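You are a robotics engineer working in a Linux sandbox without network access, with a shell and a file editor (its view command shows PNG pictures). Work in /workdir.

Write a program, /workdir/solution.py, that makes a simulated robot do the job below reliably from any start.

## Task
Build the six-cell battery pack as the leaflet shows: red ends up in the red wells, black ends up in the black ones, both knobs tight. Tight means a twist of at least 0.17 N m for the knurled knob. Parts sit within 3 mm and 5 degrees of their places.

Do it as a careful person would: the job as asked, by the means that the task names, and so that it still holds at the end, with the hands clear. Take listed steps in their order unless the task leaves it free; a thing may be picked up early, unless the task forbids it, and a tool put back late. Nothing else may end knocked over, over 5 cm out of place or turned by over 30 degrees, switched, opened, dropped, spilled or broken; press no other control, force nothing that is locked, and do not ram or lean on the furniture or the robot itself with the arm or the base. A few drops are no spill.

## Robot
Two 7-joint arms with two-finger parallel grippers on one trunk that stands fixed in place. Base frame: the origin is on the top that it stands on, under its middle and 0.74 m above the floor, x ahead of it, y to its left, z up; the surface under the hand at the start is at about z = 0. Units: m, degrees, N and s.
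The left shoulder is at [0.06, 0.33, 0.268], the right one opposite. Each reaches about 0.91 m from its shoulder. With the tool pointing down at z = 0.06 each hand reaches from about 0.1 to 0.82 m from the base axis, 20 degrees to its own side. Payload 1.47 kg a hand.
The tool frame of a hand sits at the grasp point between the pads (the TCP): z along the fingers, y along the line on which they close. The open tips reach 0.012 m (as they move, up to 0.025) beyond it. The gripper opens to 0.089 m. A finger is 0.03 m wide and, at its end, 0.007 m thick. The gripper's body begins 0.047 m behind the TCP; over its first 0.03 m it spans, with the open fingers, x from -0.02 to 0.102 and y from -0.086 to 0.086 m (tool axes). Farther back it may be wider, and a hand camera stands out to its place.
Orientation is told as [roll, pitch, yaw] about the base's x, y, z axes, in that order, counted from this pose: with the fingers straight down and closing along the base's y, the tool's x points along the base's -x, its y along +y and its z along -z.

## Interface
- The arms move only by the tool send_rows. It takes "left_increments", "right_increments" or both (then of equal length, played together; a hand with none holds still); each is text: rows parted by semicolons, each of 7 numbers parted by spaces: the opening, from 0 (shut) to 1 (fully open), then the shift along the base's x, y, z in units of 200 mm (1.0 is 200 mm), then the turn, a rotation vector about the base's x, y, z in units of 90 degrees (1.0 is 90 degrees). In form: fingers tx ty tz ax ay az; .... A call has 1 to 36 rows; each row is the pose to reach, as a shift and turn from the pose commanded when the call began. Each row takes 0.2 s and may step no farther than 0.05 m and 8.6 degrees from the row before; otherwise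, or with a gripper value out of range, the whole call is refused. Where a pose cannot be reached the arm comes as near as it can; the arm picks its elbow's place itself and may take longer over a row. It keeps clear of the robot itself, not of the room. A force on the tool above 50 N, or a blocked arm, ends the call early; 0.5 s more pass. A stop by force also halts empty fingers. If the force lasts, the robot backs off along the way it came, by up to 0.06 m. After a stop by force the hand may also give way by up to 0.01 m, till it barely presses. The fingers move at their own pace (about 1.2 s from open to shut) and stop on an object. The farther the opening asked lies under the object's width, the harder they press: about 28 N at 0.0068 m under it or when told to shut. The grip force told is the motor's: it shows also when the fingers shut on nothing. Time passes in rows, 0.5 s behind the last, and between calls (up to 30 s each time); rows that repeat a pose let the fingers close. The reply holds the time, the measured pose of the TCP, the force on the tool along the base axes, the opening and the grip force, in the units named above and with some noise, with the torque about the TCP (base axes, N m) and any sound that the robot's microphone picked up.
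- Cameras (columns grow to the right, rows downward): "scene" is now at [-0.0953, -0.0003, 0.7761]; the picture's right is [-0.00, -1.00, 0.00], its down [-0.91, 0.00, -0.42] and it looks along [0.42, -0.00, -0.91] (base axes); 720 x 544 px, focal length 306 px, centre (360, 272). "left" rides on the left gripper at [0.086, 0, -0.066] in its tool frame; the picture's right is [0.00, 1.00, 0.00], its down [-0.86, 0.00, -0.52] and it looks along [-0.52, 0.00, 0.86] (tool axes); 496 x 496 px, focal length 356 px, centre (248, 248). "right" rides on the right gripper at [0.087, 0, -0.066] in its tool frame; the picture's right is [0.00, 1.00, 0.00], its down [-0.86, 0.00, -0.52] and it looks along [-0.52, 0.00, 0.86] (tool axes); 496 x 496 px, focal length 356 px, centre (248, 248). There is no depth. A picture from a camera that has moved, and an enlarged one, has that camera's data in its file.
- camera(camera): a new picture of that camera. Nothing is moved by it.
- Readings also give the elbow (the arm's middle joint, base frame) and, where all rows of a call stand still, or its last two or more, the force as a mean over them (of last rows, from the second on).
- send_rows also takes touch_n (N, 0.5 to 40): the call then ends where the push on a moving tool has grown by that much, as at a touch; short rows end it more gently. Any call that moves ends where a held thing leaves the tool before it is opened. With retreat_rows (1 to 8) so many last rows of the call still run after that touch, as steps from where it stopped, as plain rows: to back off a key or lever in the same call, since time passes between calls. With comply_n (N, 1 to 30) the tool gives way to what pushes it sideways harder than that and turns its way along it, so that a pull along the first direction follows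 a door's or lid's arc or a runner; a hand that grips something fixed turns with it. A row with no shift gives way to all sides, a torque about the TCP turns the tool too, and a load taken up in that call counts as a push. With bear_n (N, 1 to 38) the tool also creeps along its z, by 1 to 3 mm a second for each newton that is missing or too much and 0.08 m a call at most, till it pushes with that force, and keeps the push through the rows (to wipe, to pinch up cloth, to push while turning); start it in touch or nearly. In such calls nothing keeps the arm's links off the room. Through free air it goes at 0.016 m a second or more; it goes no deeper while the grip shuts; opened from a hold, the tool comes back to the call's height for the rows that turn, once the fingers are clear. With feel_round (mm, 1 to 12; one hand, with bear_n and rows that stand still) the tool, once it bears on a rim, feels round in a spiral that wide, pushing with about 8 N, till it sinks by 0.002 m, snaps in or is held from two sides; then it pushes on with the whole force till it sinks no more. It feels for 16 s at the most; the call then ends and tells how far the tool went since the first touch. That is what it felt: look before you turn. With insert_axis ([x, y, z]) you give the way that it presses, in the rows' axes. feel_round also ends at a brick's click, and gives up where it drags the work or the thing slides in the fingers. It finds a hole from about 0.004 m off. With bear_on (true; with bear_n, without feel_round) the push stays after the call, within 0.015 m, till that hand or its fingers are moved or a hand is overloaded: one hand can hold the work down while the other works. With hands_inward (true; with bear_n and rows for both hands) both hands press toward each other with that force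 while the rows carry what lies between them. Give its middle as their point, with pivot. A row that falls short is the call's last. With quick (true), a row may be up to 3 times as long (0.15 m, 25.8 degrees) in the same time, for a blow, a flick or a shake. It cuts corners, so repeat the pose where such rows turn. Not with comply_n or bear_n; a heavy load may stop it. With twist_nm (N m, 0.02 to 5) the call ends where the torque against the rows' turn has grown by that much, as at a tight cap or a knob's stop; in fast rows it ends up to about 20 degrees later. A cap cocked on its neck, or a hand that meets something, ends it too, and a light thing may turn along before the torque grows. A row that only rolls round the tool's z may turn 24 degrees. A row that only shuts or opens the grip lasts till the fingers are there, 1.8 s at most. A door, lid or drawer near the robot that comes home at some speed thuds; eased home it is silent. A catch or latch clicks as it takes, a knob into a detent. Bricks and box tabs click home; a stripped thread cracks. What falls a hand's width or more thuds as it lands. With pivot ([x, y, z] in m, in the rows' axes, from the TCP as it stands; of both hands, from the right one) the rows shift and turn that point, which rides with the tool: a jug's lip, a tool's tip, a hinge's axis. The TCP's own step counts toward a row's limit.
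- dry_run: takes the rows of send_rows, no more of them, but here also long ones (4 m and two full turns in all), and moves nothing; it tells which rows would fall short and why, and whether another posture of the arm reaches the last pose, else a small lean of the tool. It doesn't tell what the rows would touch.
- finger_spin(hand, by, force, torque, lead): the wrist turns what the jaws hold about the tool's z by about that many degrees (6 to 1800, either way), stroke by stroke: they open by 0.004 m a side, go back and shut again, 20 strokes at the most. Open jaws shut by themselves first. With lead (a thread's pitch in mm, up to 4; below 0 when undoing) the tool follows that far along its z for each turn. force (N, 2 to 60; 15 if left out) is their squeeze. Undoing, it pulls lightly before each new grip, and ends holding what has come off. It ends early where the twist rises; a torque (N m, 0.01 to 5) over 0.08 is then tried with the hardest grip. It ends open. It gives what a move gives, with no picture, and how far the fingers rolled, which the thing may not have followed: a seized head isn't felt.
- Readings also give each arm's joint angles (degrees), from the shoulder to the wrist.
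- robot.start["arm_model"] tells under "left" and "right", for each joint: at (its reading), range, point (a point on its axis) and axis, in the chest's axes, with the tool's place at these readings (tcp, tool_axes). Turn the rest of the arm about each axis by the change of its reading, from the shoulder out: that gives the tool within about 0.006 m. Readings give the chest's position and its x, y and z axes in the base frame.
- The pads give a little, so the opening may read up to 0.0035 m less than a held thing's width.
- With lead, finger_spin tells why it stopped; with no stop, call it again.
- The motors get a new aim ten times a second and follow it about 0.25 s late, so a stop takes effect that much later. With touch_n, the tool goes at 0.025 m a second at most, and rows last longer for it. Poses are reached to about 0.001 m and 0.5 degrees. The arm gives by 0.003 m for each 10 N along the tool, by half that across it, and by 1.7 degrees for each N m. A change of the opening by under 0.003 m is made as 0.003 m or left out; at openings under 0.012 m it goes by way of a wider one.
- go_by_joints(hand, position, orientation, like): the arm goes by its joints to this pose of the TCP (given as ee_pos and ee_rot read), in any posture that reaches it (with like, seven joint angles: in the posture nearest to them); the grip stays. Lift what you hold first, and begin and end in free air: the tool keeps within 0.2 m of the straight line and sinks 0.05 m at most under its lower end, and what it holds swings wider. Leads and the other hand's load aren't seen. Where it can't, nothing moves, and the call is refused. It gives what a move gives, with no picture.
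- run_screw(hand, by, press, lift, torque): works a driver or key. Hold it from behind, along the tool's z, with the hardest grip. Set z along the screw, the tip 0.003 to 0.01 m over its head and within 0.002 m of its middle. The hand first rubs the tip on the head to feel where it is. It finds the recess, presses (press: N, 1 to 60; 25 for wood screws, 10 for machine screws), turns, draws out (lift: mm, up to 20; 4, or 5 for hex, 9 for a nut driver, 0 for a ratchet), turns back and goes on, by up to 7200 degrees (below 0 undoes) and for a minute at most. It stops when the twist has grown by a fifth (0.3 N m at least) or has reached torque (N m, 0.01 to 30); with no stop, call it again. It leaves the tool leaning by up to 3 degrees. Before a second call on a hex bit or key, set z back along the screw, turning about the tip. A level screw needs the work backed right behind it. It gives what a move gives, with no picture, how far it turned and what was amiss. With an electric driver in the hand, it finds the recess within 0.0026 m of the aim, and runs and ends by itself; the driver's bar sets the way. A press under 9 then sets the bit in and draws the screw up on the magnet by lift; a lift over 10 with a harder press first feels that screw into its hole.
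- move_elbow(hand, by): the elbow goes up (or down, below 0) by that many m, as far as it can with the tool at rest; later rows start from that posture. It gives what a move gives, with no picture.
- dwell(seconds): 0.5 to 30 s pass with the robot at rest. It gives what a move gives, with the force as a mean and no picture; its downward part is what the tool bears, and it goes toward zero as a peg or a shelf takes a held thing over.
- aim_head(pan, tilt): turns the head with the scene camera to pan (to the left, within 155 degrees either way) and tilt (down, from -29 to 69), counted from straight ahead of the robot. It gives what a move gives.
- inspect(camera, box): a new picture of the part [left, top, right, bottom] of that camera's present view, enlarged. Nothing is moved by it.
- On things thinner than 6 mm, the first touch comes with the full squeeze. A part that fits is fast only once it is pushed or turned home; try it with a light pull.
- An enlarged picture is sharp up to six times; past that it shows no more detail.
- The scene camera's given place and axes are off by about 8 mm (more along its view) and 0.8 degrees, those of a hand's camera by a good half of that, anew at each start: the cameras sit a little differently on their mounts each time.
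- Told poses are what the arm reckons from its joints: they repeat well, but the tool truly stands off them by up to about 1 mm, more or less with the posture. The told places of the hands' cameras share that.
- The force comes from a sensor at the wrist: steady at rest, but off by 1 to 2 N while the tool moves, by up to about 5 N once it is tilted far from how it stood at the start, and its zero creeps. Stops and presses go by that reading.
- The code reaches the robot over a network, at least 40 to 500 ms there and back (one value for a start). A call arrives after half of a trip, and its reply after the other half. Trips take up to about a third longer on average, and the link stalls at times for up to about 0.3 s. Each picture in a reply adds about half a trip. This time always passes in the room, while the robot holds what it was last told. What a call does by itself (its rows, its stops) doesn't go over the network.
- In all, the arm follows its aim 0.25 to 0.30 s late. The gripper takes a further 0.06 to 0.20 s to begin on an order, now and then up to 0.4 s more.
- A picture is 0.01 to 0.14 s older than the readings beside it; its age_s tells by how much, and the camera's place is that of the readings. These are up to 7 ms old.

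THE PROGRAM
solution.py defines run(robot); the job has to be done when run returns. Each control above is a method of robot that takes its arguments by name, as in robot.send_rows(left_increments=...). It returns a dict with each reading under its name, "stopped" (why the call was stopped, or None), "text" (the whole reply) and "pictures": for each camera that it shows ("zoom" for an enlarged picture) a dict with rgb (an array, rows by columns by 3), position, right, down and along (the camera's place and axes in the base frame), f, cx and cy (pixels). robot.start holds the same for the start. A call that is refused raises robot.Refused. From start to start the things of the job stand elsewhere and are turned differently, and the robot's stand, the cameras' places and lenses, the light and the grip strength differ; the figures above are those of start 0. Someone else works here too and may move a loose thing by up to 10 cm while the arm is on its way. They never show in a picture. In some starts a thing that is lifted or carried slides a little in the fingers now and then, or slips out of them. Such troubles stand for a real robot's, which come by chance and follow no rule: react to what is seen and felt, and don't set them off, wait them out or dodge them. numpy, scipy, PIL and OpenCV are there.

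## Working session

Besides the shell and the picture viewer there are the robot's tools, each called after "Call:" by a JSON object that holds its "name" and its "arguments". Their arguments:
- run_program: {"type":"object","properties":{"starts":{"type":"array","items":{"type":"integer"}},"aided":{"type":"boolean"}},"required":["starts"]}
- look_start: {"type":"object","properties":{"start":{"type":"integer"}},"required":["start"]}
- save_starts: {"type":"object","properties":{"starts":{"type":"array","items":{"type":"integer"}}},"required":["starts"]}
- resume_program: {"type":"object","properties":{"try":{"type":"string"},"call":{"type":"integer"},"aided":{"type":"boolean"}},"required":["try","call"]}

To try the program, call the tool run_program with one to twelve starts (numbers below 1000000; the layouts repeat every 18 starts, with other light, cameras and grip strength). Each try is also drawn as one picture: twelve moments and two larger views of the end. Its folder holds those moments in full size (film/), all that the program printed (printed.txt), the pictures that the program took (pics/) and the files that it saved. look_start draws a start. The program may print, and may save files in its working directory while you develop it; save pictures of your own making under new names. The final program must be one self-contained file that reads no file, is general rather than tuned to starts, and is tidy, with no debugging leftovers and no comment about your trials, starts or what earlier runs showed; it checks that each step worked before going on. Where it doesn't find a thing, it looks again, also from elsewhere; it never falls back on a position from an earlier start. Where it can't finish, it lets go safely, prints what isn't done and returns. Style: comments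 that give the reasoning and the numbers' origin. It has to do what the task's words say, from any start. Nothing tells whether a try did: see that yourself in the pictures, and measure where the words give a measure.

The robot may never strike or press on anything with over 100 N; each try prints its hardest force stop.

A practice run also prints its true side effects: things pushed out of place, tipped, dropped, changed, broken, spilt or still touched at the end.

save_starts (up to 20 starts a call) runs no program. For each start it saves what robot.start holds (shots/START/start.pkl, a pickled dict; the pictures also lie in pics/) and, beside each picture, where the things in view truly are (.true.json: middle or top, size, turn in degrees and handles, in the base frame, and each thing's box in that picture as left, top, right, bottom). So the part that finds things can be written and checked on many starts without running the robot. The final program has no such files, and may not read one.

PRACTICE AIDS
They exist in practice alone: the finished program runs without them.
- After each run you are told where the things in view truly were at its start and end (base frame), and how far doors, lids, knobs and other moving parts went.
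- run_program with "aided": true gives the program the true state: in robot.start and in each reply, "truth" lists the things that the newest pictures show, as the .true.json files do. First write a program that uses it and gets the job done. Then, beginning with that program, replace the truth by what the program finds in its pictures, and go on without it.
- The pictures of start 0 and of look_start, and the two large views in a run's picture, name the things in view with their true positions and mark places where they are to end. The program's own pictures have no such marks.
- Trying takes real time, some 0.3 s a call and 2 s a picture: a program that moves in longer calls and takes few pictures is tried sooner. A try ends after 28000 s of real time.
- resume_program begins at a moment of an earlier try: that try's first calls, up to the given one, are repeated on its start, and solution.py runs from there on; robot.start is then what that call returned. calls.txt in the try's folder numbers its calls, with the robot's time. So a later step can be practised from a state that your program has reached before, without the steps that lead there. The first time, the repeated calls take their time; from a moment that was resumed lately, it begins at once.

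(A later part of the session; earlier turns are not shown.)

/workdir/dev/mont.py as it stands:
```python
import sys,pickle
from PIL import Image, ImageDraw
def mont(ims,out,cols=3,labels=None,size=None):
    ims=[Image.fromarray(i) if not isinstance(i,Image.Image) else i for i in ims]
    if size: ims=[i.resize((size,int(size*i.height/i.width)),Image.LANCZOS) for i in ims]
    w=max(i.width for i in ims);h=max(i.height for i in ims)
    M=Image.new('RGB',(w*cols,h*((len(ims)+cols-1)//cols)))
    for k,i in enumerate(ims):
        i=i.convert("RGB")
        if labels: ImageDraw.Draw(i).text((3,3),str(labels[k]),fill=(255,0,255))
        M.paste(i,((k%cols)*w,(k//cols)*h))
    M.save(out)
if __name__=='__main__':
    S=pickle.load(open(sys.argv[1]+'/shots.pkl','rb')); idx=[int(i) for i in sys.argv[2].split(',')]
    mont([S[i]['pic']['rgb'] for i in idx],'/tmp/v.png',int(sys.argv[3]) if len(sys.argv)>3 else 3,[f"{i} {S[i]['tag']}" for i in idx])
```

```bash
cd /workdir; for s in 38 39 46 48 51 58; do echo "== $s"; grep -E "TROUBLE|PRINT [NTS]|CRASH|ABORT|GAVE|nudged" runs/020_start$s/log.txt | cut -c1-200; done; echo; cat runs/020_start45/log.txt | cut -c1-220 | head -40; tail -22 runs/020_start63/log.txt | cut -c1-200
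```

```text
== 38
1572.7 TROUBLE the knob on the stud cannot be reached
1572.7 TROUBLE the knob on the stud cannot be reached
1572.7 PRINT Stopped: the knob on the stud cannot be reached.
1572.7 GAVE UP the knob on the stud cannot be reached
1580.4 PRINT Not done: the last check of the knobs
== 39
 246.3 TROUBLE the left arm was stopped on its way: stopped in row 26 (left hand): the arm was blocked (arm near the robot's body); the commanded pose is now the measured one
 280.0 TROUBLE the left arm was stopped on its way: stopped in row 26 (left hand): the arm was blocked (arm near the robot's body); the commanded pose is now the measured one
 305.9 TROUBLE the left arm was stopped on its way: stopped in row 12 (left hand): the arm was blocked (arm near the robot's body); the commanded pose is now the measured one
 930.4 TROUBLE the right arm was stopped on its way: stopped in row 2 (right hand): the held thing left the tool; the commanded pose is now the measured one
1646.4 TROUBLE the knob on the stud cannot be reached
1646.4 TROUBLE the knob on the stud cannot be reached
1646.4 PRINT Stopped: the knob on the stud cannot be reached.
1646.4 GAVE UP the knob on the stud cannot be reached
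1654.3 PRINT Not done: the last check of the knobs
== 46
 694.8 TROUBLE the bridge has moved
 740.7 TROUBLE the right arm was stopped: stopped in row 5 (right hand): the held thing left the tool; the commanded pose is now the measured one
 743.9 TROUBLE the right arm fell short of a pose
1378.3 TROUBLE the knob on the stud cannot be reached
1378.3 TROUBLE the knob on the stud cannot be reached
1378.3 PRINT Stopped: the knob on the stud cannot be reached.
1378.3 GAVE UP the knob on the stud cannot be reached
1385.9 PRINT Not done: the last check of the knobs
== 48
 560.5 TROUBLE the grid has moved
1300.2 TROUBLE the knob on the stud cannot be reached
1300.2 TROUBLE the knob on the stud cannot be reached
1300.2 PRINT Stopped: the knob on the stud cannot be reached.
1300.2 GAVE UP the knob on the stud cannot be reached
1307.9 PRINT Not done: the last check of the knobs
== 51
1223.4 TROUBLE the right arm was stopped on its way: stopped in row 6 (right hand): the held thing left the tool; the commanded pose is now the measured one
1245.9 TROUBLE the knob has moved
1510.8 TROUBLE the knob on the stud cannot be reached
1510.8 TROUBLE the knob on the stud cannot be reached
1510.8 PRINT Stopped: the knob on the stud cannot be reached.
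1510.8 GAVE UP the knob on the stud cannot be reached
1518.8 PRINT Not done: the last check of the knobs
== 58
1443.8 TROUBLE the knob on the stud cannot be reached
1443.8 TROUBLE the knob on the stud cannot be reached
1443.8 PRINT Stopped: the knob on the stud cannot be reached.
1443.8 GAVE UP the knob on the stud cannot be reached
1450.0 PRINT Not done: the last check of the knobs

   5.9     .1 l send_rows x26  (316.7 587.1 299.3|y-16.4 t179.9) op 88.7 g 0 F [ 0.2 -0.2 -0.1] M [4. 3. 0.] q [-15 -25 -25 127 -11  76 -51] e0.55 
   8.6     .2 l send_rows x10  (279.9 729.5 300.2|y45.1 t179.9) op 88.7 g 0 F [ 0.1  0.  -0.1] M [0. 1. 1.] q [-26  -5 -33 110  -3  75 -14] e0.56 
  10.2     .3 l go_by_joints x1 {'hand': 'left', 'position': [0.2793, 0.7297, 0.3003], 'orientation': [0.0, -0.2, -134.8], 'like': [-61.143614015230256, -4.488077224391794, 0.0, 110.0429833188954, -0.0304421849196738, 74
  15.8     .4 r send_rows x24  (301.2 -573.7 316.7|y16.3 t179.7) op 88.7 g 0 F [ 0.3 -0.3 -0.1] M [4. 5. 0.] q [  3 -35 -36 127 -20  83 -42] e0.53 
  18.5     .5 r send_rows x10  (280.9 -729.3 300.9|y-45.0 t179.7) op 88.7 g 0 F [0.4 0.  0.2] M [2. 8. 0.] q [ -6  -8 -52 110  -6  74 -11] e0.56 
  20.6     .6 r go_by_joints x1 {'hand': 'right', 'position': [0.2815, -0.7287, 0.3002], 'orientation': [0.0, 0.3, 135.1], 'like': [-61.11793410936277, -4.645031266479686, 0.0, 110.17485000192885, 0.11124364572061267, 74
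  20.6     .7 view scene
  20.6     .8 view scene
  20.6 kit (310.6 45.7 48.8|y-89.8 t3.5) (310.0 45.8 50.4|y-89.8 t0.7) 0.9883040935672515
  27.5     .9 l send_rows x25  (320.6 53.2 159.7|y31.7 t179.7) op 88.7 g 0 F [-0.1  0.3  0.1] M [-5. -1.  0.] q [-29 -38  70 139  40  63  46] e0.51 
  27.5     .10 view left
  33.6     .11 l send_rows x25  (280.3 731.7 299.6|y44.9 t179.7) op 88.7 g 0 F [ 0.1 -0.2  0.1] M [3. 2. 1.] q [-57  -4  -4 110   0  74 -16] e0.56 
  39.5     .12 l send_rows x26  (336.5 14.7 210.1|y-48.4 t179.5) op 88.7 g 0 F [-0.2 -0.2  0. ] M [ 3. -3.  1.] q [-19 -20  63 128  20  62 -15] e0.55 
  39.5     .13 view left
  45.9     .14 l send_rows x26  (279.0 730.6 300.8|y44.9 t179.5) op 88.7 g 0 F [ 0.  -0.3 -0.1] M [ 5. -1.  1.] q [-56  -5  -5 110   0  74 -16] e0.56 
  51.8     .15 l send_rows x25  (302.0 62.0 164.9|y-121.5 t179.5) op 88.7 g 0 F [ 0.1  0.1 -0.2] M [-1.  1.  2.] q [  8 -21  39 144  16  53 -86] e0.56 
  52.9     .16 l send_rows x2  (301.9 35.4 160.5|y-128.3 t179.7) op 88.7 g 0 F [ 0.   0.1 -0.5] M [1. 3. 0.] q [  9 -16  41 141  13  52 -88] e0.56 
  52.9     .17 view left
  59.3     .18 l send_rows x25  (281.3 703.1 294.1|y38.1 t179.9) op 88.7 g 0 F [0.4 0.  0.1] M [3. 5. 0.] q [-57  -9  -2 115   0  73 -21] e0.57 
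  60.4     .19 l send_rows x2  (279.7 729.5 300.6|y45.2 t179.9) op 88.7 g 0 F [-0.3 -0.3  0. ] M [ 4. -5.  1.] q [-58  -4  -3 110   0  74 -16] e0.56 
  62.6     .20 l send_rows x3  (279.7 729.5 300.6|y45.1 t179.8) op 40.5 g 0 F [-0.4 -0.2 -0.1] M [ 3. -3.  1.] q [-58  -4  -3 110   0  74 -16] e0.56 
  62.6     .21 view left
  65.1     .22 l send_rows x3  (279.6 729.7 300.0|y45.1 t179.9) op 88.7 g 0 F [-0.4 -0.2 -0. ] M [ 2. -5.  0.] q [-58  -4  -3 110   0  74 -16] e0.56 
  65.1     .23 view left
  65.1 mount left [-0.6  0.3  9.9] [-0.3  0.1  0.1] (320.9 44.6 38.2|y-90.0 t0.2) 0.5815384615384616
  65.1 TROUBLE the left camera could not be trued
  71.6     .24 l send_rows x25  (321.5 52.4 159.7|y31.3 t179.8) op 88.7 g 0 F [ 0.  -0.1  0.1] M [ 1. -1.  1.] q [-29 -37  70 139  40  62  47] e0.51 
  71.6     .25 view left
  77.7     .26 l send_rows x25  (280.1 731.2 300.2|y44.7 t179.7) op 88.7 g 0 F [ 0.   0.  -0.1] M [ 0. -2.  1.] q [-57  -4  -4 110   0  74 -16] e0.56 
  83.7     .27 l send_rows x26  (336.8 15.5 210.4|y-49.0 t179.5) op 88.7 g 0 F [-0.3 -0.2 -0.3] M [ 1. -4.  0.] q [-19 -19  63 128  19  63 -16] e0.55 
  83.7     .28 view left
  90.2     .29 l send_rows x26  (279.8 731.3 299.8|y45.4 t179.8) op 88.7 g 0 F [-0.2 -0.2 -0.1] M [ 3. -3.  1.] q [-57  -4  -4 110   0  74 -16] e0.56 
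  96.1     .30 l send_rows x25  (300.7 61.6 165.8|y-122.0 t179.6) op 88.7 g 0 F [ 0.  -0.2  0. ] M [3. 1. 0.] q [  9 -20  38 144  15  54 -86] e0.56 
  97.3     .31 l send_rows x2  (301.6 35.6 160.0|y-128.5 t179.6) op 88.7 g 0 F [-0.2  0.1  0.1] M [-1. -4.  1.] q [ 10 -16  40 142  13  51 -88] e0.56 
  97.3     .32 view left
 103.4     .33 l send_rows x25  (280.7 702.9 294.6|y38.3 t179.4) op 88.7 g 0 F [-0.2 -0.4 -0.2] M [ 5. -2.  1.] q [-56  -9  -4 116   0  73 -21] e0.57 
 104.5     .34 l send_rows x2  (279.8 729.4 298.8|y44.6 t179.5) op 88.7 g 0 F [-0.1  0.1 -0.3] M [-1. -3.  1.] q [-56  -5  -4 111  -1  74 -16] e0.56 
 106.7     .35 l send_rows x3  (280.0 729.9 298.9|y44.5 t179.5) op 40.1 g 0 F [-0.1 -0.1 -0.1] M [ 2. -1.  1.] q [-56  -5  -4 111  -1  74 -16] e0.56 
 106.7     .36 view left
 109.2     .37 l send_rows x3  (279.7 729.8 298.4|y44.5 t179.4) op 88.7 g 0 F [-0.1 -0.  -0.1] M [ 1. -1.  0.] q [-56  -5  -4 111  -1  74 -16] e0.56 
1380.5     .530 r send_rows x4  (319.7 -28.0 157.2|y-55.7 t179.7) op 36.0 g 0 F [ 0.5  0.3 -0.3] M [-3.  7.  0.] q [ -4 -13  52 138  13  51  95] e0.56 
1380.5     .531 view right
1380.5 confirm d[-0.4 -0.5  0.3] r[-0.   0.4 -0.1] 0.92
1380.5 DONE knob 2 (48.5 -0.4 77.3|y-75.1 t0.4)
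1386.9     .532 r send_rows x26  (279.8 -729.7 300.3|y-45.2 t179.8) op 88.7 g 0 F [0.5 0.4 0. ] M [-5.  8. -1.] q [-24  -6 -35 110  -3  74 -13] e0.56 
1388.5     .533 r go_by_joints x1 {'hand': 'right', 'position': [0.2792, -0.7293, 0.3007], 'orientation': [0.0, 0.2, 134.7], 'like': [-61.23306760678929, -4.664691108085479, 0.0, 110.27443497448229, 0
1394.6     .534 r send_rows x27  (269.6 -9.2 160.8|y29.9 t179.8) op 88.7 g 0 F [ 0.7 -0.1  0. ] M [ 2. 10. -1.] q [-15 -31  67 139  34  59   0] e0.53 
1394.6     .535 view right
1401.3     .536 r send_rows x27  (279.2 -730.5 299.5|y-45.2 t179.9) op 88.7 g 0 F [ 0.5  0.2 -0.1] M [-3.  6.  0.] q [-57  -5  -4 110   0  74 -16] e0.56 
1407.0     .537 r send_rows x24  (326.2 -92.9 179.3|y122.3 t179.9) op 88.7 g 0 F [ 0.6  0.1 -0.2] M [ 0. 10. -1.] q [  6 -23  34 144  15  56 -93] e0.56 
1408.7     .538 r send_rows x5  (334.3 11.3 160.7|y150.0 t179.6) op 88.7 g 0 F [ 0.8  0.2 -0.1] M [ 0. 10. -1.] q [   9   -2   42  130    2   51 -100] e0.56 
1408.7     .539 view right
1408.7 review knob 1 (-47.5 -0.2 78.1|y-90.1 t1.3) 0.98
1408.7 review knob 2 (47.0 -0.3 77.8|y-75.0 t0.8) 0.91
1408.7 TROUBLE the knob on the stud cannot be reached
1408.7 TROUBLE the knob on the stud cannot be reached
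1408.7 PRINT Stopped: the knob on the stud cannot be reached.
1408.7 GAVE UP the knob on the stud cannot be reached
1414.7     .540 r send_rows x24  (288.4 -625.0 280.2|y-17.5 t179.8) op 88.7 g 0 F [0.5 0.2 0.3] M [-5.  8.  0.] q [-53 -20   1 129   0  72 -35] e0.56 
1416.5     .541 r send_rows x5  (280.2 -729.9 300.1|y-44.8 t180.0) op 88.7 g 0 F [0.6 0.2 0. ] M [-1. 10. -1.] q [-58  -5  -3 110   0  74 -16] e0.56 
1416.5 PRINT Not done: the last check of the knobs
1416.5 END cpu 55 real 1853
```

```bash
cd /workdir; cat src/30_vision.py src/40_shapes.py src/45_calib.py
```

```text
# ---------------------------------------------------------------- fitting shapes to pictures

def _chroma(plus, minus):
    return lambda c: (c[..., plus] - c[..., minus]) / (c.sum(-1) + 30)


def _glare(c):
    return np.clip((c[..., :2].min(-1) - 225) / 25, 0, 1)


# Colour measures that hardly change with shading, and the least step in each that counts as an edge.
TINTS = {
    "red": (_chroma(0, 1), 0.05),
    "teal": (_chroma(1, 0), 0.05),
    "blue": (_chroma(2, 0), 0.04),
    "gold": (lambda c: np.maximum(_chroma(1, 2)(c), 0.25 * _glare(c)), 0.02),  # brass may mirror a lamp
    "light": (lambda c: np.sqrt(c.sum(-1) / 765), 0.025),
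    "dark": (lambda c: -np.sqrt(c.sum(-1) / 765), 0.025),
}


def hues(rgb):
    """Logarithms of red over green, blue over green, and brightness."""
    r, g, b = np.moveaxis(rgb + 4, -1, 0)
    return np.stack([np.log(r / g), np.log(b / g), np.log(r + g + b)], -1)


class View:
    """A picture with its camera. The told pose is off by `mount` (in its own axes) and by its arm's `bias`."""

    def __init__(self, picture, mount=np.eye(4), bias=np.zeros(3), white=np.zeros(2)):
        self.white = white
        self.rgb = np.ascontiguousarray(picture["rgb"][..., :3], np.float32)
        axes = np.column_stack([picture["right"], picture["down"], picture["along"]])
        self.told = pose(Rotation.from_matrix(axes).as_matrix(), picture["position"] + bias)
        self.pose = self.told @ mount
        self.tool = None  # the hand's pose, for a hand's camera
        self.f = float(picture["f"])
        self.centre = np.array([picture["cx"], picture["cy"]]) - 0.5  # array indices count pixel middles
        self.size = np.array(self.rgb.shape[1::-1])
        self.fingers, self.held, self.blockers = [], [], []  # what may hide a thing: (piece, its pose, a margin) each

    @property
    def eye(self):
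        return self.pose[:3, 3]

    def seen_from_tool(self):
        """The same picture, with all places counted in the axes of its hand's tool."""
        view, back = copy.copy(self), inv(self.tool)
        view.pose, view.down = back @ self.pose, -self.tool[2, :3]
        view.fingers = [(piece, back @ at, grow) for piece, at, grow in self.fingers]
        return view

    def project(self, points):
        c = (np.asarray(points) - self.eye) @ self.pose[:3, :3]
        return self.f * c[..., :2] / np.maximum(c[..., 2:], MM) + self.centre

    def ray(self, uv):
        uv = (np.asarray(uv, float) - self.centre) / self.f
        return np.concatenate([uv, np.ones_like(uv[..., :1])], -1) @ self.pose[:3, :3].T

    def on_level(self, uv, z):
        d = self.ray(uv)
        return self.eye + d * (z - self.eye[2]) / d[..., 2:]

    def inside(self, uv, margin=0):
        return ((uv >= margin) & (uv <= self.size - 1 - margin)).all(-1)

    def sees(self, points):
        """Which of the points lie behind none of the fingers and blockers."""
        seen = np.ones(len(points), bool)
        for piece, at, grow in self.fingers + self.blockers:
            back = inv(at)
            seen &= ~piece.hides(apply(back, self.eye), apply(back, points), grow)
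        return seen

    def colours(self, uv):
        grid = np.asarray(uv, np.float32).reshape(-1, uv.shape[-2] if uv.ndim > 2 else 1, 2)
        out = cv2.remap(self.rgb, grid[..., 0], grid[..., 1], cv2.INTER_LINEAR, borderMode=cv2.BORDER_REPLICATE)
        return out.reshape(*uv.shape[:-1], 3)

    def per_mm(self, point):
        """Pixels for each millimetre at that point."""
        return self.f * MM / max(np.linalg.norm(point - self.eye), 0.02)

    def paints(self):
        """Which pixels have each of the parts' colours. The bounds lie between the colours measured on them."""
        r, b, light = np.moveaxis(hues(cv2.GaussianBlur(self.rgb, (0, 0), 0.8)) - [*self.white, 0], -1, 0)
        light -= np.percentile(light, 75)
        gold = (r > -0.05) & (r < 0.42) & (b < -0.46)
        glares = cv2.connectedComponents((_glare(self.rgb) > 0.4).astype(np.uint8))[1]
        beside = cv2.dilate(gold.astype(np.uint8), np.ones((5, 5), np.uint8)) > 0
        gold |= np.isin(glares, glares[beside]) & (glares > 0)
        return {"red": r > 0.42, "teal": (r < -0.17) & (b < 0.27), "blue": b > 0.3, "gold": gold,
                "dark": (np.abs(r - 0.03) < 0.22) & (b < 0.3) & (light < -0.3 + 1.2 * np.minimum(b, 0))}


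class Piece:
    """A convex body, or a flat mark that faces one way, that stands out by one of the TINTS."""

    def __init__(self, points, tint=None, facing=None, solid=None):
        self.points = np.asarray(points, float)
        self.tint, self.facing = tint, facing
        self.planes = None
        if facing is None if solid is None else solid:
            planes = ConvexHull(self.points).equations
            self.planes = planes[np.unique(planes.round(5), axis=0, return_index=True)[1]]
        self.middle = self.points.mean(0)
        self.radius = np.linalg.norm(self.points - self.middle, axis=1).max()

    def crossing(self, eye, rays, grow):
        """At what share of each ray from the eye it enters and leaves the body, grown by so much (its own axes)."""
        rate = rays @ self.planes[:, :3].T
        t = (grow - self.planes[:, :3] @ eye - self.planes[:, 3]) / np.where(np.abs(rate) < 1e-12, 1e-12, rate)
        return np.where(rate < 0, t, 0).max(1), np.where(rate >= 0, t, 1).min(1)

    def hides(self, eye, points, grow):
        """Which of the points the body hides from the eye."""
        near = np.linalg.norm(np.cross(unit(points - eye), self.middle - eye), axis=1) < self.radius + grow
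        if near.any():
            enter, leave = self.crossing(eye, points[near] - eye, grow)
            near[near] = enter < np.minimum(leave, 1)
        return near


def ring(radius, z, at=(0, 0), n=36):
    a = np.arange(n) * 2 * np.pi / n
    return np.column_stack([at[0] + radius * np.cos(a), at[1] + radius * np.sin(a), np.full(n, z)])


def lathe(profile, at=(0, 0), n=36):
    """Points of a body of revolution from (radius, height) pairs."""
    return np.vstack([ring(r, z, at, n) for r, z in profile])


def slab(half_x, half_y, heights, corner=0.0):
    """Points of a rectangle with rounded corners, at each of the heights."""
    arc = ring(corner, 0, n=24)[:7 if corner else 1, :2] + [half_x - corner, half_y - corner]
    outline = np.vstack([arc * s for s in itertools.product((1, -1), repeat=2)])
    return np.vstack([np.column_stack([outline, np.full(len(outline), z)]) for z in heights])


def block(low, high):
    return np.array(list(itertools.product(*zip(low, high))), float)


def outline(shape, T, view, spacing):
    """Visible outline points of the shape at pose T: own coordinates, outward normals in the picture, piece."""
    eye = apply(inv(T), view.eye)
    found = []
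    for k, piece in enumerate(shape):
        if piece.tint is None or piece.facing is not None and unit(eye - piece.middle) @ piece.facing < 0.2:
            continue
        uv = view.project(apply(T, piece.points))
        a = cv2.convexHull(uv.astype(np.float32), returnPoints=False)[:, 0]
        b = np.roll(a, -1)
        side = uv[b] - uv[a]
        length = np.linalg.norm(side, axis=1) + 1e-9
        ends = np.cumsum(length)
        n = int(np.clip(ends[-1] / spacing, 8, 120))
        s = (np.arange(n) + 0.5) * ends[-1] / n
        i = np.searchsorted(ends, s)
        back = ((ends[i] - s) / length[i])[:, None]
        points = piece.points[a[i]] * back + piece.points[b[i]] * (1 - back)
        found.append((points, side[i, ::-1] * [1, -1] / length[i, None], np.full(n, k)))
    if not found:
        return np.zeros((0, 3)), np.zeros((0, 2)), np.zeros(0, int)
    points, normals, owner = (np.concatenate(v) for v in zip(*found))
    world = apply(T, points)
    seen = view.inside(view.project(world), 3) & view.sees(world)
    tints = np.array([str(piece.tint) if piece.facing is None else "" for piece in shape])[owner]
    for k, piece in enumerate(shape):
        if piece.planes is not None:
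            # Against a body of the same tint a body's outline does not show, even if that piece lies behind it.
            depth = np.where(tints == piece.tint, 3.0, 1.0)[:, None]
            seen &= (owner == k) | ~piece.hides(eye, eye + (points - eye) * depth, -0.15 * MM)
    return points[seen], normals[seen], owner[seen]


def edges(shape, T, view, reach, spacing=6.0):
    """Looks across the outline, within `reach` pixels, for the step out of each piece's tint.

    Returns the outline points, their normals, where the edge was found, and a weight (0: no edge).
    """
    points, normals, owner = outline(shape, T, view, spacing)
    uv = view.project(apply(T, points))
    if not len(points):
        return points, normals, uv, np.zeros(0)
    stride = max(0.7, reach / 14)
    half = int(np.ceil(reach / stride)) + 3
    offsets = np.arange(-half, half + 1) * stride
    line = uv[:, None] + offsets[:, None] * normals[:, None]
    along = normals[:, None, ::-1] * [1, -1] * min(1.5, spacing / 3)
    colours = sum(view.colours(line + k * along) for k in (-1, 0, 1)) / 3
    step = np.zeros((len(points), len(offsets) - 4))
    tints = np.array([str(piece.tint) for piece in shape])[owner]
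    for name in set(tints):
        measure, least = TINTS[name]
        v = measure(colours[tints == name])
        step[tints == name] = (v[:, :-4] + v[:, 1:-3] - v[:, 3:-1] - v[:, 4:]) / (2 * least)
    offsets = offsets[2:-2]
    mid = step[:, 1:-1]
    peak = (mid >= step[:, :-2]) & (mid > step[:, 2:]) & (mid > 1)
    merit = np.where(peak, np.sqrt(np.abs(mid)) * np.exp(-0.8 * (offsets[1:-1] / reach) ** 2), 0)
    rows, best = np.arange(len(points)), merit.argmax(1) + 1
    low, top, high = (step[rows, best + k] for k in (-1, 0, 1))
    fine = np.clip(0.5 * (low - high) / np.minimum(low - 2 * top + high, -1e-6), -1, 1)
    weight = np.where(merit.max(1) > 0, np.clip(top / 3, 0, 1), 0)
    return points, normals, uv + (offsets[best] + fine * stride)[:, None] * normals, weight


def slopes(view, world, normals):
    """How far each point's image moves along its normal, per metre that the point moves."""
    c = (world - view.eye) @ view.pose[:3, :3]
    d = np.column_stack([normals, -(normals * c[:, :2]).sum(1) / c[:, 2]])
    return (view.f / c[:, 2:] * d) @ view.pose[:3, :3].T


def robust(miss, scale):
    return 1 / (1 + (miss / scale) ** 2) ** 2


def fit(shape, T, views, reaches, firm=(0.02, 0.02, 0.02, 30, 30, 30), spacing=6.0):
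    """Moves pose T till the shape's outline lies on the edges in all views; returns it and a score, 0 to 1.

    `reaches` are the search widths in mm, one for each round. `firm` tells how well T is known
    beforehand: along (m) and about (degrees) the base axes. The arm's reckoning differs by some tenths of a
    millimetre between postures; each of several views may slide by that much, lest it be taken for a lean.
    """
    start, n = T, len(views)
    slides = np.zeros((n, 3))
    hold = 1 / np.concatenate([firm[:3], np.radians(firm[3:]), np.full(3 * n, 0.4 * MM if n > 1 else 1e-6)]) ** 2
    score = 0.0
    for reach in reaches:
        scales = [view.per_mm(T[:3, 3]) for view in views]
        sets = [edges(shape, shifted(T, slide), view, max(2.5, reach * s), spacing)
                for view, slide, s in zip(views, slides, scales)]
        if sum((weight > 0).sum() for *_, weight in sets) < 8:
            return T, 0.0
        for tight in (0.7, 0.4, 0.25):
            H = np.diag(hold)
            g = -hold * np.concatenate([T[:3, 3] - start[:3, 3], rotvec(T[:3, :3] @ start[:3, :3].T), *slides])
            hits = total = 0
            for k, (view, s, (points, normals, found, weight)) in enumerate(zip(views, scales, sets)):
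                world = apply(T, points) + slides[k]
                miss = ((found - view.project(world)) * normals).sum(1)
                J = np.zeros((len(points), len(hold)))
                J[:, :3] = J[:, 6 + 3 * k:9 + 3 * k] = slopes(view, world, normals)
                J[:, 3:6] = np.cross(world - T[:3, 3], J[:, :3])
                noise = max(1.0, tight * reach * s)
                w = weight * robust(miss, 1.5 * noise) / (2 * noise) ** 2
                H, g = H + (J.T * w) @ J, g + J.T @ (w * miss)
                hits += ((weight > 0) & (np.abs(miss) < max(1.2, 0.35 * s))).sum()
                total += len(points)
            step = np.linalg.solve(H, g)
            T, slides, score = nudged(T, step[:6]), slides + step[6:].reshape(n, 3), hits / max(total, 1)
    return T, score
# ---------------------------------------------------------------- the kit and the gripper
# Sizes in mm, from the task's text and from outlines fitted to close pictures of the parts.

PITCH = 25 * MM                    # between wells
WELLS = [(i * PITCH, j * PITCH) for i in (-1, 0, 1) for j in (-0.5, 0.5)]
POSTS = [(-48 * MM, 0), (48 * MM, 0)]
DECK = 38 * MM                     # the carrier's top face over the table
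BOARD = 12 * MM                    # the board's top over the table
SHOULDER, STUD = 37 * MM, 76 * MM  # each post's step and tip over the carrier's top face
# Kit axes: origin in the middle of the carrier's top face, x along it to the robot's right, y away.
RINGS = [(-145, 15), (-205, 15), (-265, 15), (-120, 85), (-180, 85), (-240, 85)]
PINS = [(-165, -54), (-235, -54)]
CAMERA = pose(turn(Y, -31.15) @ np.array([[0, -1, 0], [1, 0, 0], [0, 0, 1.0]]), (86.5 * MM, 0, -66.1 * MM))
OPEN = 88.8 * MM
FOREARM = 58 * MM  # the radius kept free round the forearm and the wrist
LET_GO = 5 * MM    # opening by this much more than a part's width frees it


def body(points, tint=None):
    return Piece(np.asarray(points) * MM, tint)


def mark(points, tint, facing=Z):
    return Piece(np.asarray(points) * MM, tint, facing)


def tip_reach(opening):
    """How far the finger tips reach beyond the TCP: they ride on 55 mm links."""
    return 12.5 * MM + np.sqrt(0.055 ** 2 - (opening / 2 - 8.8 * MM) ** 2) - 42.0 * MM


def finger_shape(opening):
    def plate(half_width, low, high, sides, corner):
        p = slab(half_width, (high - low) / 2, sides, corner)
        return np.column_stack([p[:, 0], p[:, 2], p[:, 1] + (low + high) / 2])

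    tip, gap = tip_reach(opening) / MM, opening / 2 / MM
    shape = []
    for s in (-1, 1):
        shape += [body(plate(14.6, tip - 38.5, tip - 1.3, [s * gap, s * (gap + 2.05)], 2.8), "dark"),
                  body(plate(15.75, tip - 39.5, tip, [s * (gap + 2.05), s * (gap + 6.95)], 3.7), "dark"),
                  body(plate(7.6, tip - 45, tip - 7.1, [s * (gap + 6), s * (gap + 14)], 7), "dark"),
                  body(block((-17, s * (gap + 1), tip - 80), (17, s * (gap + 24), tip - 38)))]
    return shape


CARRIER = [mark(slab(56, 27, [0], 8), "light"), body(slab(55.5, 26.5, [-26, -0.5], 8))]
CARRIER += [body(block((-69, -8, -24), (-56, 8, -12)))]  # the amber tab
CARRIER += [mark(ring(12.3, 0, np.array(well) / MM), "dark") for well in WELLS]
for _x in (-48, 48):
    CARRIER += [body(lathe([(5, 0), (5, 37)], (_x, 0), 12)), body(lathe([(3, 37), (3, 76)], (_x, 0), 12))]
BOARD_SHAPE = [body(block((-310, -90, -38), (310, 150, -26)), "gold"),
               body(block((-310, 142, -26), (310, 150, -4)), "gold")]
RING_SHAPE = [body(lathe([(14.3, -26), (14.3, -14)], at, 16)) for at in RINGS]


class Kind:
    """A sort of part: its look (main body first), its half sizes, and the ways in which it may come to rest.

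    A stance is an axis of the part, a lean about it, and the span and step of the headings worth trying.
    """

    def __init__(self, name, count, shape, half, round_, stances):
        self.name, self.count, self.shape, self.round = name, count, shape, round_
        self.half = np.array(half) * MM
        self.size = 2 * np.linalg.norm(self.half[1:] if round_ else self.half)
        self.points = np.vstack([piece.points for piece in shape])
        self.stances = [turn(Z, yaw) @ turn(axis, lean) for axis, lean, span, step in stances
                        for yaw in range(0, span, step)]

    def depth(self, R):
        """How far the part reaches below its middle when it is turned like this."""
        return -(self.points @ R[2]).min()


CELL = Kind("cell", 6, [
    body(lathe([(10.5, -23.1), (10.5, 20.9)]), "teal"),
    body(lathe([(10.5, 20.9), (10.5, 33.3), (9.8, 34.05)]), "red"),
    body(lathe([(10.5, -23.1), (10.5, -34.3), (9.8, -35)]), "dark"),
    body(lathe([(4.5, 34), (4.5, 35)], n=12)), mark(ring(8.65, -35.05), "light", -Z)], (10.5, 10.5, 35), True,
    [(X, 0, 1, 1), (X, 180, 1, 1), (X, 90, 360, 12), (X, 45, 360, 30), (X, 135, 360, 30)])
GRID = Kind("grid", 1, [body(slab(56, 27, [-7, 7], 8), "red")]
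            + [mark(ring(11.1, 7, np.array(well) / MM), "dark") for well in WELLS]
            + [mark(ring(3, 7, (x, 0)), "dark") for x in (-48, 48)], (56, 27, 7), False,
            [(X, 0, 180, 6), (X, 88, 360, 12)])
BRIDGE = Kind("bridge", 3, [
    body(np.vstack([slab(10.9, 23.3, [-1.2, 5.1], 1.4), slab(10.5, 22.9, [-2.2, 6.1], 1),
                    slab(9.5, 21.9, [-2.6, 6.5])]), "blue"),
    mark(slab(4, 17.9, [6.5]), "red")]
    + [body(lathe([(9.7, -2.6), (9.7, -4.8), (8.2, -6.5)], (0, y)), "red") for y in (-12.5, 12.5)],
    (11, 23.5, 6.5), False,
    [(X, 0, 180, 12), (X, 180, 180, 12), (X, 30, 360, 20), (Y, 45, 360, 15), (Y, 90, 360, 15), (Y, 135, 360, 20)])
COVER = Kind("cover", 1, [body(slab(55.8, 26.9, [-5, 5], 8), "dark"),
                          mark(slab(33, 14.75, [5]) - [0, 6.25, 0], "light"),
                          mark(slab(33.2, 6.4, [5]) + [0, 14.8, 0], "teal")]
             + [mark(ring(3, z, (x, 0)), "dark", Z * np.sign(z)) for x in (-48, 48) for z in (-5, 5)],
             (55.8, 26.9, 5), False, [(X, 0, 360, 6), (X, 180, 180, 6)])
KNOB = Kind("knob", 2, [body(lathe([(10.9, -6.5), (12.4, -5), (12.4, 5.4), (11.4, 6.5)]), "gold")],
            (12.4, 12.4, 6.5), True, [(X, 0, 1, 1), (X, 45, 360, 30), (X, 90, 180, 20)])
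KINDS = (COVER, GRID, CELL, BRIDGE, KNOB)  # the big ones first: they hide the small ones
# ---------------------------------------------------------------- finding the kit, truing the cameras

LEVEL = (0.02, 0.02, 0.02, 0.3, 0.3, 10)  # for fit(): a thing known to lie level


def find_board(view):
    """The kit's axes, roughly: the board is the one wooden rectangle of its size on the table."""
    step = 4 * MM
    xs, ys = np.arange(0.06, 0.66, step), np.arange(-0.7, 0.7, step)
    level = np.stack(np.meshgrid(xs, ys, [BOARD], indexing="ij"), -1)[:, :, 0]
    uv = view.project(level)
    colours = view.colours(uv)
    warm = _chroma(0, 2)(colours)
    wood = ((warm > np.median(warm) + 0.09) & view.inside(uv)).astype(np.float32) - 0.4
    best = (0.45, None)
    for yaw in range(-40, 41, 2):
        corners = slab(0.31, 0.12, [0])[[0, 1, 3, 2], :2] @ turn(Z, yaw - 90)[:2, :2].T / step
        half = np.ceil(np.abs(corners).max(0)).astype(int)
        stamp = cv2.fillConvexPoly(np.zeros(2 * half + 1, np.float32), (corners + half)[:, ::-1].astype(np.int32), 1)
        match = cv2.filter2D(wood, -1, stamp, borderType=cv2.BORDER_CONSTANT) / (0.6 * stamp.sum())
        if match.max() > best[0]:
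            middle = level[np.unravel_index(match.argmax(), match.shape)]
            best = (match.max(), pose(turn(Z, yaw - 90), middle) @ pose(None, (0, -0.03, DECK - BOARD)))
    if best[1] is None:
        return None
    T, score = fit(BOARD_SHAPE + CARRIER, best[1], [view], (20, 14, 9, 6, 4), (0.03, 0.03, 0.03, 2, 2, 5), 3)
    return T if score > 0.4 else None


def levelled(T, z):
    return pose(turn(Z, heading(T[:3, 0])), (*T[:2, 3], z))


def true_camera(mount, carrier, finger_views, carrier_views, reaches):
    """Fits a hand camera's mount, and the carrier's pose with it; returns both and a score.

    The fingers fix the camera's place on the hand; the carrier, seen from several sides, fixes its aim.
    """
    spread = np.array([5 * MM, 5 * MM, 8 * MM, *np.radians([0.5] * 3), 0.02, 0.02, 0.02, *np.radians([0.15, 0.15, 5])])
    start, score = carrier, 0.0
    for reach in reaches:
        sets = []
        for view, shape in finger_views + [(view, CARRIER) for view in carrier_views]:
            view.pose = view.told @ mount
            T = carrier if shape is CARRIER else view.tool
            scale = view.per_mm(T[:3, 3])
            sets.append((view, shape is CARRIER, scale, edges(shape, T, view, max(2.5, reach * scale))))
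        for tight in (0.7, 0.4, 0.25):
            off = np.concatenate([mount[:3, 3], rotvec(mount[:3, :3]), carrier[:3, 3] - start[:3, 3],
                                  rotvec(carrier[:3, :3] @ start[:3, :3].T)])
            H, g, hits = np.diag(1 / spread ** 2), -off / spread ** 2, []
            for view, of_carrier, scale, (points, normals, found, weight) in sets:
                view.pose = view.told @ mount
                world = apply(carrier if of_carrier else view.tool, points)
                miss = ((found - view.project(world)) * normals).sum(1)
                slope, axes = slopes(view, world, normals), view.told[:3, :3]
                J = np.hstack([-slope @ axes, -np.cross(world - view.eye, slope) @ axes,
                               slope * of_carrier, np.cross(world - carrier[:3, 3], slope) * of_carrier])
                noise = max(1.0, tight * reach * scale)
                w = weight * robust(miss, 1.5 * noise) / ((4 if of_carrier else 2) * noise) ** 2
                H, g = H + (J.T * w) @ J, g + J.T @ (w * miss)
                hits.append(((weight > 0) & (np.abs(miss) < 1.5)).sum() / max(len(miss), 1))
            step = np.linalg.solve(H, g)
            mount, carrier, score = nudged(mount, step[:6]), nudged(carrier, step[6:]), min(hits)
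    return mount, carrier, score


def find_carrier(view, near):
    """The carrier's pose near a guess; starts a well's width apart keep the fit off the wrong well."""
    shifts = [near[:3, :3] @ (i * 0.012, j * 0.012, 0) for i in (-1, 0, 1) for j in (-1, 0, 1)]
    fits = [fit(CARRIER, shifted(near, s), [view], (8, 5, 3, 1.5), (0.02, 0.02, 0.02, 1, 1, 5), 9) for s in shifts]
    return max(fits, key=lambda f: f[1])


def white_of(view, carrier):
    """The camera's colour cast, from the bare corners of the carrier's top face."""
    corners = np.array(list(itertools.product((-50, -45, 45, 50), (-20, -15, 15, 20), [0]))) * MM
    return np.median(hues(view.colours(view.project(apply(carrier, corners)))), 0)[:2]


def red_wells(view, carrier):
    """Which wells have a red ring: those whose red over green lies above the mean of all six."""
    rings = np.array([ring(11.8 * MM, 0, well) for well in WELLS])
    redness = np.median(hues(view.colours(view.project(apply(carrier, rings))))[..., 0], 1)
    return redness > redness.mean()
```

```bash
cd /workdir; cat dev/util.py dev/show.py dev/plan.py; ls dev; grep -h " mount " runs/020_*/log.txt runs/018_*/log.txt | awk '{print $NF}' | sort -n | head -20
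```

```text
import glob,pickle,sys,time,json,os
sys.path.insert(0,'/workdir/dev')
from mont import mont
from scipy.optimize import least_squares
for _f in sorted(glob.glob('/workdir/src/*.py')):
    exec(compile(open(_f).read(),_f,'exec'))
np.set_printoptions(precision=3,suppress=True,linewidth=160)
def toolpose(r,h): return pose(Rotation.from_euler('xyz',r[h+'_ee_rot'],degrees=True).as_matrix()@DOWN,r[h+'_ee_pos'])
def draw(view,items,up=1,crop=None,found=True,reach=4):
    im=cv2.resize(view.rgb.astype(np.uint8),None,fx=up,fy=up,interpolation=cv2.INTER_CUBIC)
    for shape,T in items:
        p,n,q,w=edges(shape,T,view,reach,4)
        uv=view.project(apply(T,p))
        for a,b,ww in zip(uv,q,w):
            good=ww>0 and np.linalg.norm(a-b)<1.5
            x,y=((a+0.5)*up-0.5).round().astype(int)
            im[max(y,0):y+1+(up>1),max(x,0):x+1+(up>1)]=(0,255,0) if good else (255,0,255)
    return im
def dimfit(make,x0,scale,views,rounds,verbose=True):
    """make(x)->list of (shape,T,view index list, mount). Free fit of any numbers."""
    x=np.array(x0,float); scale=np.array(scale,float)
    for reach in rounds:
        sets=[]
        for j,(shape,T,vi,mount) in enumerate(make(x)):
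            for i in vi:
                v=views[i]; v.pose=v.told@mount
                p,n,q,w=edges(shape,T,v,reach,5)
                _,_,own=outline(shape,T,v,5)
                # express each point as a mix of two piece points
                idx=[]
                for pt,k in zip(p,own):
                    P=shape[k].points; uv=v.project(apply(T,P)) 
                    idx.append(k)
                A=np.zeros((len(p),2),int);Bf=np.zeros(len(p)); off=np.cumsum([0]+[len(s.points) for s in shape])
                for k in set(own):
                    P=shape[k].points; a=cv2.convexHull(v.project(apply(T,P)).astype(np.float32),returnPoints=False)[:,0]; b=np.roll(a,-1)
                    m=own==k; d=P[b]-P[a]; t=np.clip(((p[m][:,None]-P[a])*d).sum(2)/((d*d).sum(1)+1e-18),0,1)
                    e=np.linalg.norm(P[a]+t[...,None]*d-p[m][:,None],axis=2).argmin(1)
                    A[m]=np.c_[a[e],b[e]]+off[k]; Bf[m]=t[np.arange(len(e)),e]
                g=w>0; sets.append((j,i,A[g],Bf[g],n[g],q[g],w[g],own[g],len(p)))
        xs=x.copy()
        def res(z,split=False):
            x=xs+z*scale; M=make(x); out=[]
            PP=[np.vstack([s.points for s in m[0]]) for m in M]
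            for j,i,A,Bf,n,q,w,own,_ in sets:
                v=views[i]; v.pose=v.told@M[j][3]
                P=PP[j][A[:,0]]*(1-Bf[:,None])+PP[j][A[:,1]]*Bf[:,None]
                out.append(((q-v.project(apply(M[j][1],P)))*n).sum(1)*np.sqrt(w))
            if split: return out
            return np.concatenate(out+[(x-x0)/scale*0.3])
        r=least_squares(res,np.zeros(len(x)),loss='cauchy',f_scale=max(0.4,reach/6),max_nfev=8,diff_step=None,x_scale=1.0,jac=lambda z:np.array([(res(z+e*1e-3)-r0)/1e-3 for r0 in [res(z)] for e in np.eye(len(z))]).T)
        x=xs+r.x*scale
    out=res(r.x,True)
    if verbose: print("med res",np.round(np.percentile([np.median(np.abs(o)) for o in out if len(o)],[10,50,90,100]),2),"found",np.round(np.percentile([len(o)/max(1,s[-1]) for o,s in zip(out,sets)],[0,50]),2))
    return x
def step6(v): return nudged(np.eye(4),np.r_[np.array(v[:3])*MM,np.radians(v[3:6])])
class _Q:
    def __getattr__(s,k): return lambda *a,**k: None
    def P(s,T): return '(%.1f %.1f %.1f|y%.1f t%.1f)'%(*T[:3,3]*1e3,heading(T[:3,0]),angle(T[:3,2],Z))
DEV=_Q()
KIND={k.name:k for k in (CELL,GRID,BRIDGE,COVER,KNOB)}
TRUE={'round cell':CELL,'cell grid':GRID,'contact bridge':BRIDGE,'pack cover':COVER,'knurled knob':KNOB}
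def loadview(run,n):
    d=pickle.load(open(glob.glob(f'/workdir/runs/{run}/v/{n}.pkl')[0],'rb')); v=View.__new__(View)
    v.rgb=cv2.imdecode(d['png'],1).astype(np.float32); v.size=np.array(v.rgb.shape[1::-1])
    for k in ('told','pose','tool','f','centre','cam','truth','opening'): setattr(v,k,d[k])
    v.load=d.get('load'); v.held=[]; v.blockers=[]; v.fingers=[] if v.cam=='scene' else [(p,v.tool,0.8*MM) for p in finger_shape(v.opening)]
    v.n=n; v.world=None; v.white=d.get('white')
    if d['world']:
        w=World(d['world']['board'],[np.array([.06,.33,.268]),np.array([.06,-.33,.268])]); w.carrier=d['world']['carrier']
        w.loose=[Part(KIND[k],T) for k,T in d['world']['loose']]; w.built=[Part(KIND[k],T) for k,T in d['world']['built']]; v.world=w
    return v
def viewlist(run): return sorted(int(os.path.basename(f)[:-4]) for f in glob.glob(f'/workdir/runs/{run}/v/*.pkl'))
from util import *
run=sys.argv[1]; ns=[int(i) for i in sys.argv[2].split(',')]
mont([loadview(run,n).rgb.astype(np.uint8) for n in ns],'/tmp/v.png',int(sys.argv[3]) if len(sys.argv)>3 else 3,ns,int(sys.argv[4]) if len(sys.argv)>4 else None)
from util import *
class R:
    Refused=Exception
def setup(r):
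    V=[loadview(r,n) for n in viewlist(r)]; w=V[-1].world; w.loose=[]
    W={cam:white_of([v for v in V if v.cam==cam][-1 if cam=='scene' else 1],w.carrier) for cam in('scene','left','right')}
    for v in V: v.white=W[v.cam]
    for v in [v for v in V if v.cam=='scene'][-2:]: spot(v,w,0.44)
    L=[l.split() for l in open(f'runs/{r}/log.txt') if 'LOOK' in l]
    for a,b in zip(L,L[1:]):
        if a[3:]!=b[3:]: continue
        c=np.array(a[4:7],float); kind=KIND[a[3]]; vs=[[v for v in V if v.n==int(x[2])][0] for x in(a,b)]
        old=min(w.all(kind),key=lambda p:np.linalg.norm(p.middle-c)); old=old if np.linalg.norm(old.middle-c)<0.02 else None
        p=identify(kind,[Sighting(v,w,old) for v in vs],c,0.02,w,old)
        if old: w.loose.remove(old)
        w.loose.append(p); p.exact=True
    rb=R(); rb.start=pickle.load(open('shots/%d/start.pkl'%(int(r.split('start')[1])%18),'rb'))
    return w,[Hand(rb,s,dict(rb.start)) for s in('left','right')]
def desc(g,p):
    T=p.pose@g.tool; Q=g.target@g.tool
    ln=lambda T:'%+d/%+d'%(np.degrees(np.arcsin(T[2,0])),np.degrees(np.arcsin(T[2,1])))
    return '%s c%.1f w%d gap%d lean%s yaw%d -> (%d %d t%d) lean%s yaw%d'%(g.hand.side[0],g.cost,g.width/MM,(g.opening-g.width)/2/MM+.5,ln(T),heading(T[:3,0]),*g.target[:2,3]/MM,angle(g.target[:3,2],Z),ln(Q),heading(Q[:3,0]))
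if __name__=='__main__':
  S={CELL:Seat('c',CELL,WELLS[0],13,22),GRID:Seat('g',GRID,(0,0),44,39),BRIDGE:Seat('b',BRIDGE,(0,0),55.5,2),COVER:Seat('v',COVER,(0,0),67,14),KNOB:Seat('k',KNOB,POSTS[0],78.5,4)}
  for r in sys.argv[1:]:
    w,hands=setup(r); print(r)
    for kind in (CELL,GRID,BRIDGE,COVER,KNOB):
        for p in w.all(kind):
            if not hasattr(p,'exact'): continue
            seat=Seat('c',CELL,WELLS[1],14,21,True) if kind is CELL and p.tilt>170 else S[kind]
            t=time.process_time(); g=straight_in(p,seat,hands,w); tag='direct'
            if not g: g=list(itertools.islice(by_way_of_board(p,seat,hands,w),1)); tag='STAGE'
            if tag=='STAGE' or 5<p.tilt<170 or len(sys.argv)<3: print('  ',kind.name,DEV.P(p.pose),tag,desc(g[0],p) if g else 'NONE','%.1fs'%(time.process_time()-t))
        w.loose=[p for p in w.loose if p.kind is not kind]
def state(r,n=None,t=None):
    ns=viewlist(r)
    if t is not None: n=[k for k in ns if loadview(r,k).__dict__ and pickle.load(open(f'/workdir/runs/{r}/v/{k}.pkl','rb'))['t']>=t][0]
    v=loadview(r,[k for k in ns if k>=n][0]); rb=R(); rb.start=pickle.load(open('/workdir/shots/%d/start.pkl'%(int(r.split('start')[1])%18),'rb'))
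    return v.world,[Hand(rb,s,dict(rb.start)) for s in('left','right')]
base0.py
base1.py
cal1.py
cal2.py
cal3.py
cal4.py
det.py
ed.py
exp_body.py
exp_elbow.py
exp_torque.py
kin.py
mont.py
plan.py
pre.py
res.py
run_collect.py
run_dry.py
run_steps.py
show.py
sum.sh
t.py
util.py
0.5753846153846154
0.5815384615384616
0.5871559633027523
0.8504672897196262
0.8877551020408163
0.897196261682243
0.9038461538461539
0.9051724137931034
0.9107142857142857
0.915625
0.9181818181818182
0.9191919191919192
0.9221183800623053
0.9230769230769231
0.9233226837060703
0.9263803680981595
0.9279279279279279
0.9285714285714286
0.9285714285714286
0.9294478527607362
```

```bash
cd /workdir; cat dev/dev*.py 2>/dev/null | head -150; cat build.py
```

```text
import glob,sys,re
mode=sys.argv[1] if len(sys.argv)>1 else 'dev'
files=sorted(glob.glob('/workdir/src/*.py'))
src='\n\n\n'.join(open(f).read().strip('\n') for f in files)+'\n'
if mode=='final':
    src=''.join(l for l in src.splitlines(True) if not l.rstrip().endswith('# DEV'))
else:
    src+='\n\n'+open('/workdir/dev/pre.py').read()
    for extra in sys.argv[2:]: src+='\n\n'+open(extra).read()
compile(src,'solution.py','exec')
open('/workdir/solution.py','w').write(src); print(mode,len(src.splitlines()),'lines')
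```

```bash
cd /workdir; export OMP_NUM_THREADS=1; cat dev/pre.py; rm -f /tmp/v.png; python3 dev/show.py 020_start45 10,13,17,21,23 3
```

```text
import pickle as _pickle, sys as _sys, time as _time, os as _os
_print=print
class _Dev:
    def __init__(s): s.n=0; s.f=None; s.truth=None; s.t=0; s.job=None; s.t0=_time.time()
    def open(s):
        if s.f is None: s.f=open('log.txt','w',buffering=1); _os.makedirs('v',exist_ok=True); np.set_printoptions(precision=1,suppress=True,linewidth=200)
    def log(s,*a):
        s.open(); _print('%6.1f'%s.t,*a,file=s.f)
    def call(s,hand,control,arguments,reply):
        s.n+=1
        if reply.get('truth'): s.truth=reply['truth']
        if hand.side+'_ee_pos' in reply:
            s.t=reply['time']; h=hand.side
            opts={k:v for k,v in arguments.items() if 'increments' not in k}
            rows=arguments.get(h+'_increments','').count(';')+1
            s.log('    .%d %s %s x%d'%(s.n,h[0],control,rows),opts or '',s.P(hand.pose),'op %.1f g %.0f F'%(hand.opening*1e3,hand.read('grasp_force')),hand.force,'M',np.array(hand.read('moment'))*100,'q',np.round(hand.read('joint angles')).astype(int),'e%.2f'%hand.read('elbow')[2],(reply['stopped'] or '').replace('the force on the tool changed by as much as was asked','TOUCH').split('; the commanded')[0],*[f'{k}: {v}' for k,v in reply.items() if not k.startswith(('left_','right_','left joints','right joints','chest','head','time','text','stopped','pictures','truth'))])
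        elif control=='dry_run' and 'every row' not in reply['text']: s.log('    .%d dry'%s.n,reply['text'][:300])
    def trouble(s,t):
        s.log('TROUBLE',t); s.nt=getattr(s,'nt',0)+1
        if s.nt>9: raise SystemExit
    def end(s,job): pass
    def guess(s,*a): pass
    def hole(s,r): s.log('hole %.2f'%r)
    def P(s,T):
        return '(%.1f %.1f %.1f|y%.1f t%.1f)'%(*T[:3,3]*1e3,heading(T[:3,0]),angle(T[:3,2],Z))
    def D(s,A,B):
        return 'd%s r%s'%(np.round((A[:3,3]-B[:3,3])*1e3,1),np.round(np.degrees(rotvec(A[:3,:3]@B[:3,:3].T)),1))
    def held(s,load,still,score,slid,better): s.log('held',s.D(still,load.pose),'%.2f'%score,'| loose',s.D(slid,load.pose),'%.2f'%better)
    def G(s,g,p):
        T=p.pose@g.tool; Q=g.target@g.tool
        ln=lambda T:'%+d/%+d'%(np.degrees(np.arcsin(T[2,0])),np.degrees(np.arcsin(T[2,1])))
        return '%s %s c%.1f w%d gap%d at%s lean%s yaw%d -> (%d %d t%d) lean%s yaw%d'%(p.kind.name,g.hand.side[0],g.cost,g.width/MM,(g.opening-g.width)/2/MM+.5,np.round(inv(g.tool)[:3,3]*1e3),ln(T),heading(T[:3,0]),*g.target[:2,3]/MM,angle(g.target[:3,2],Z),ln(Q),heading(Q[:3,0]))
    def view(s,cam,view):
        s.open(); view.n=s.n
        import copy
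        j=s.job; w=getattr(j,'world',None)
        d=dict(cam=cam,png=cv2.imencode('.png',view.rgb.astype(np.uint8))[1],told=view.told,pose=view.pose,tool=view.tool,f=view.f,centre=view.centre,truth=s.truth,t=s.t,white=view.white,
               load=None if cam=='scene' else [h.load and (h.load.kind.name,h.load.pose) for h in j.hands if h.side==cam][0],
               opening=None if cam=='scene' else j.readings[cam+'_opening'],
               world=w and dict(board=w.board,carrier=w.carrier,loose=[(p.kind.name,p.pose) for p in w.loose],built=[(p.kind.name,p.pose) for p in w.built]))
        _pickle.dump(d,open('v/%d.pkl'%s.n,'wb')); s.log('    .%d view %s'%(s.n,cam))
DEV=_Dev()

print=lambda *a,**k: DEV.log('PRINT',*a) if not str(a[0]).startswith('Trying') else None
_run=run
def run(robot):
    try: _run(robot)
    except SystemExit: DEV.log('ABORT')
    except Exception:
        import traceback; DEV.log('CRASH',traceback.format_exc())
    DEV.log('END cpu %.0f real %.0f'%(_time.process_time(),_time.time()-DEV.t0))
```

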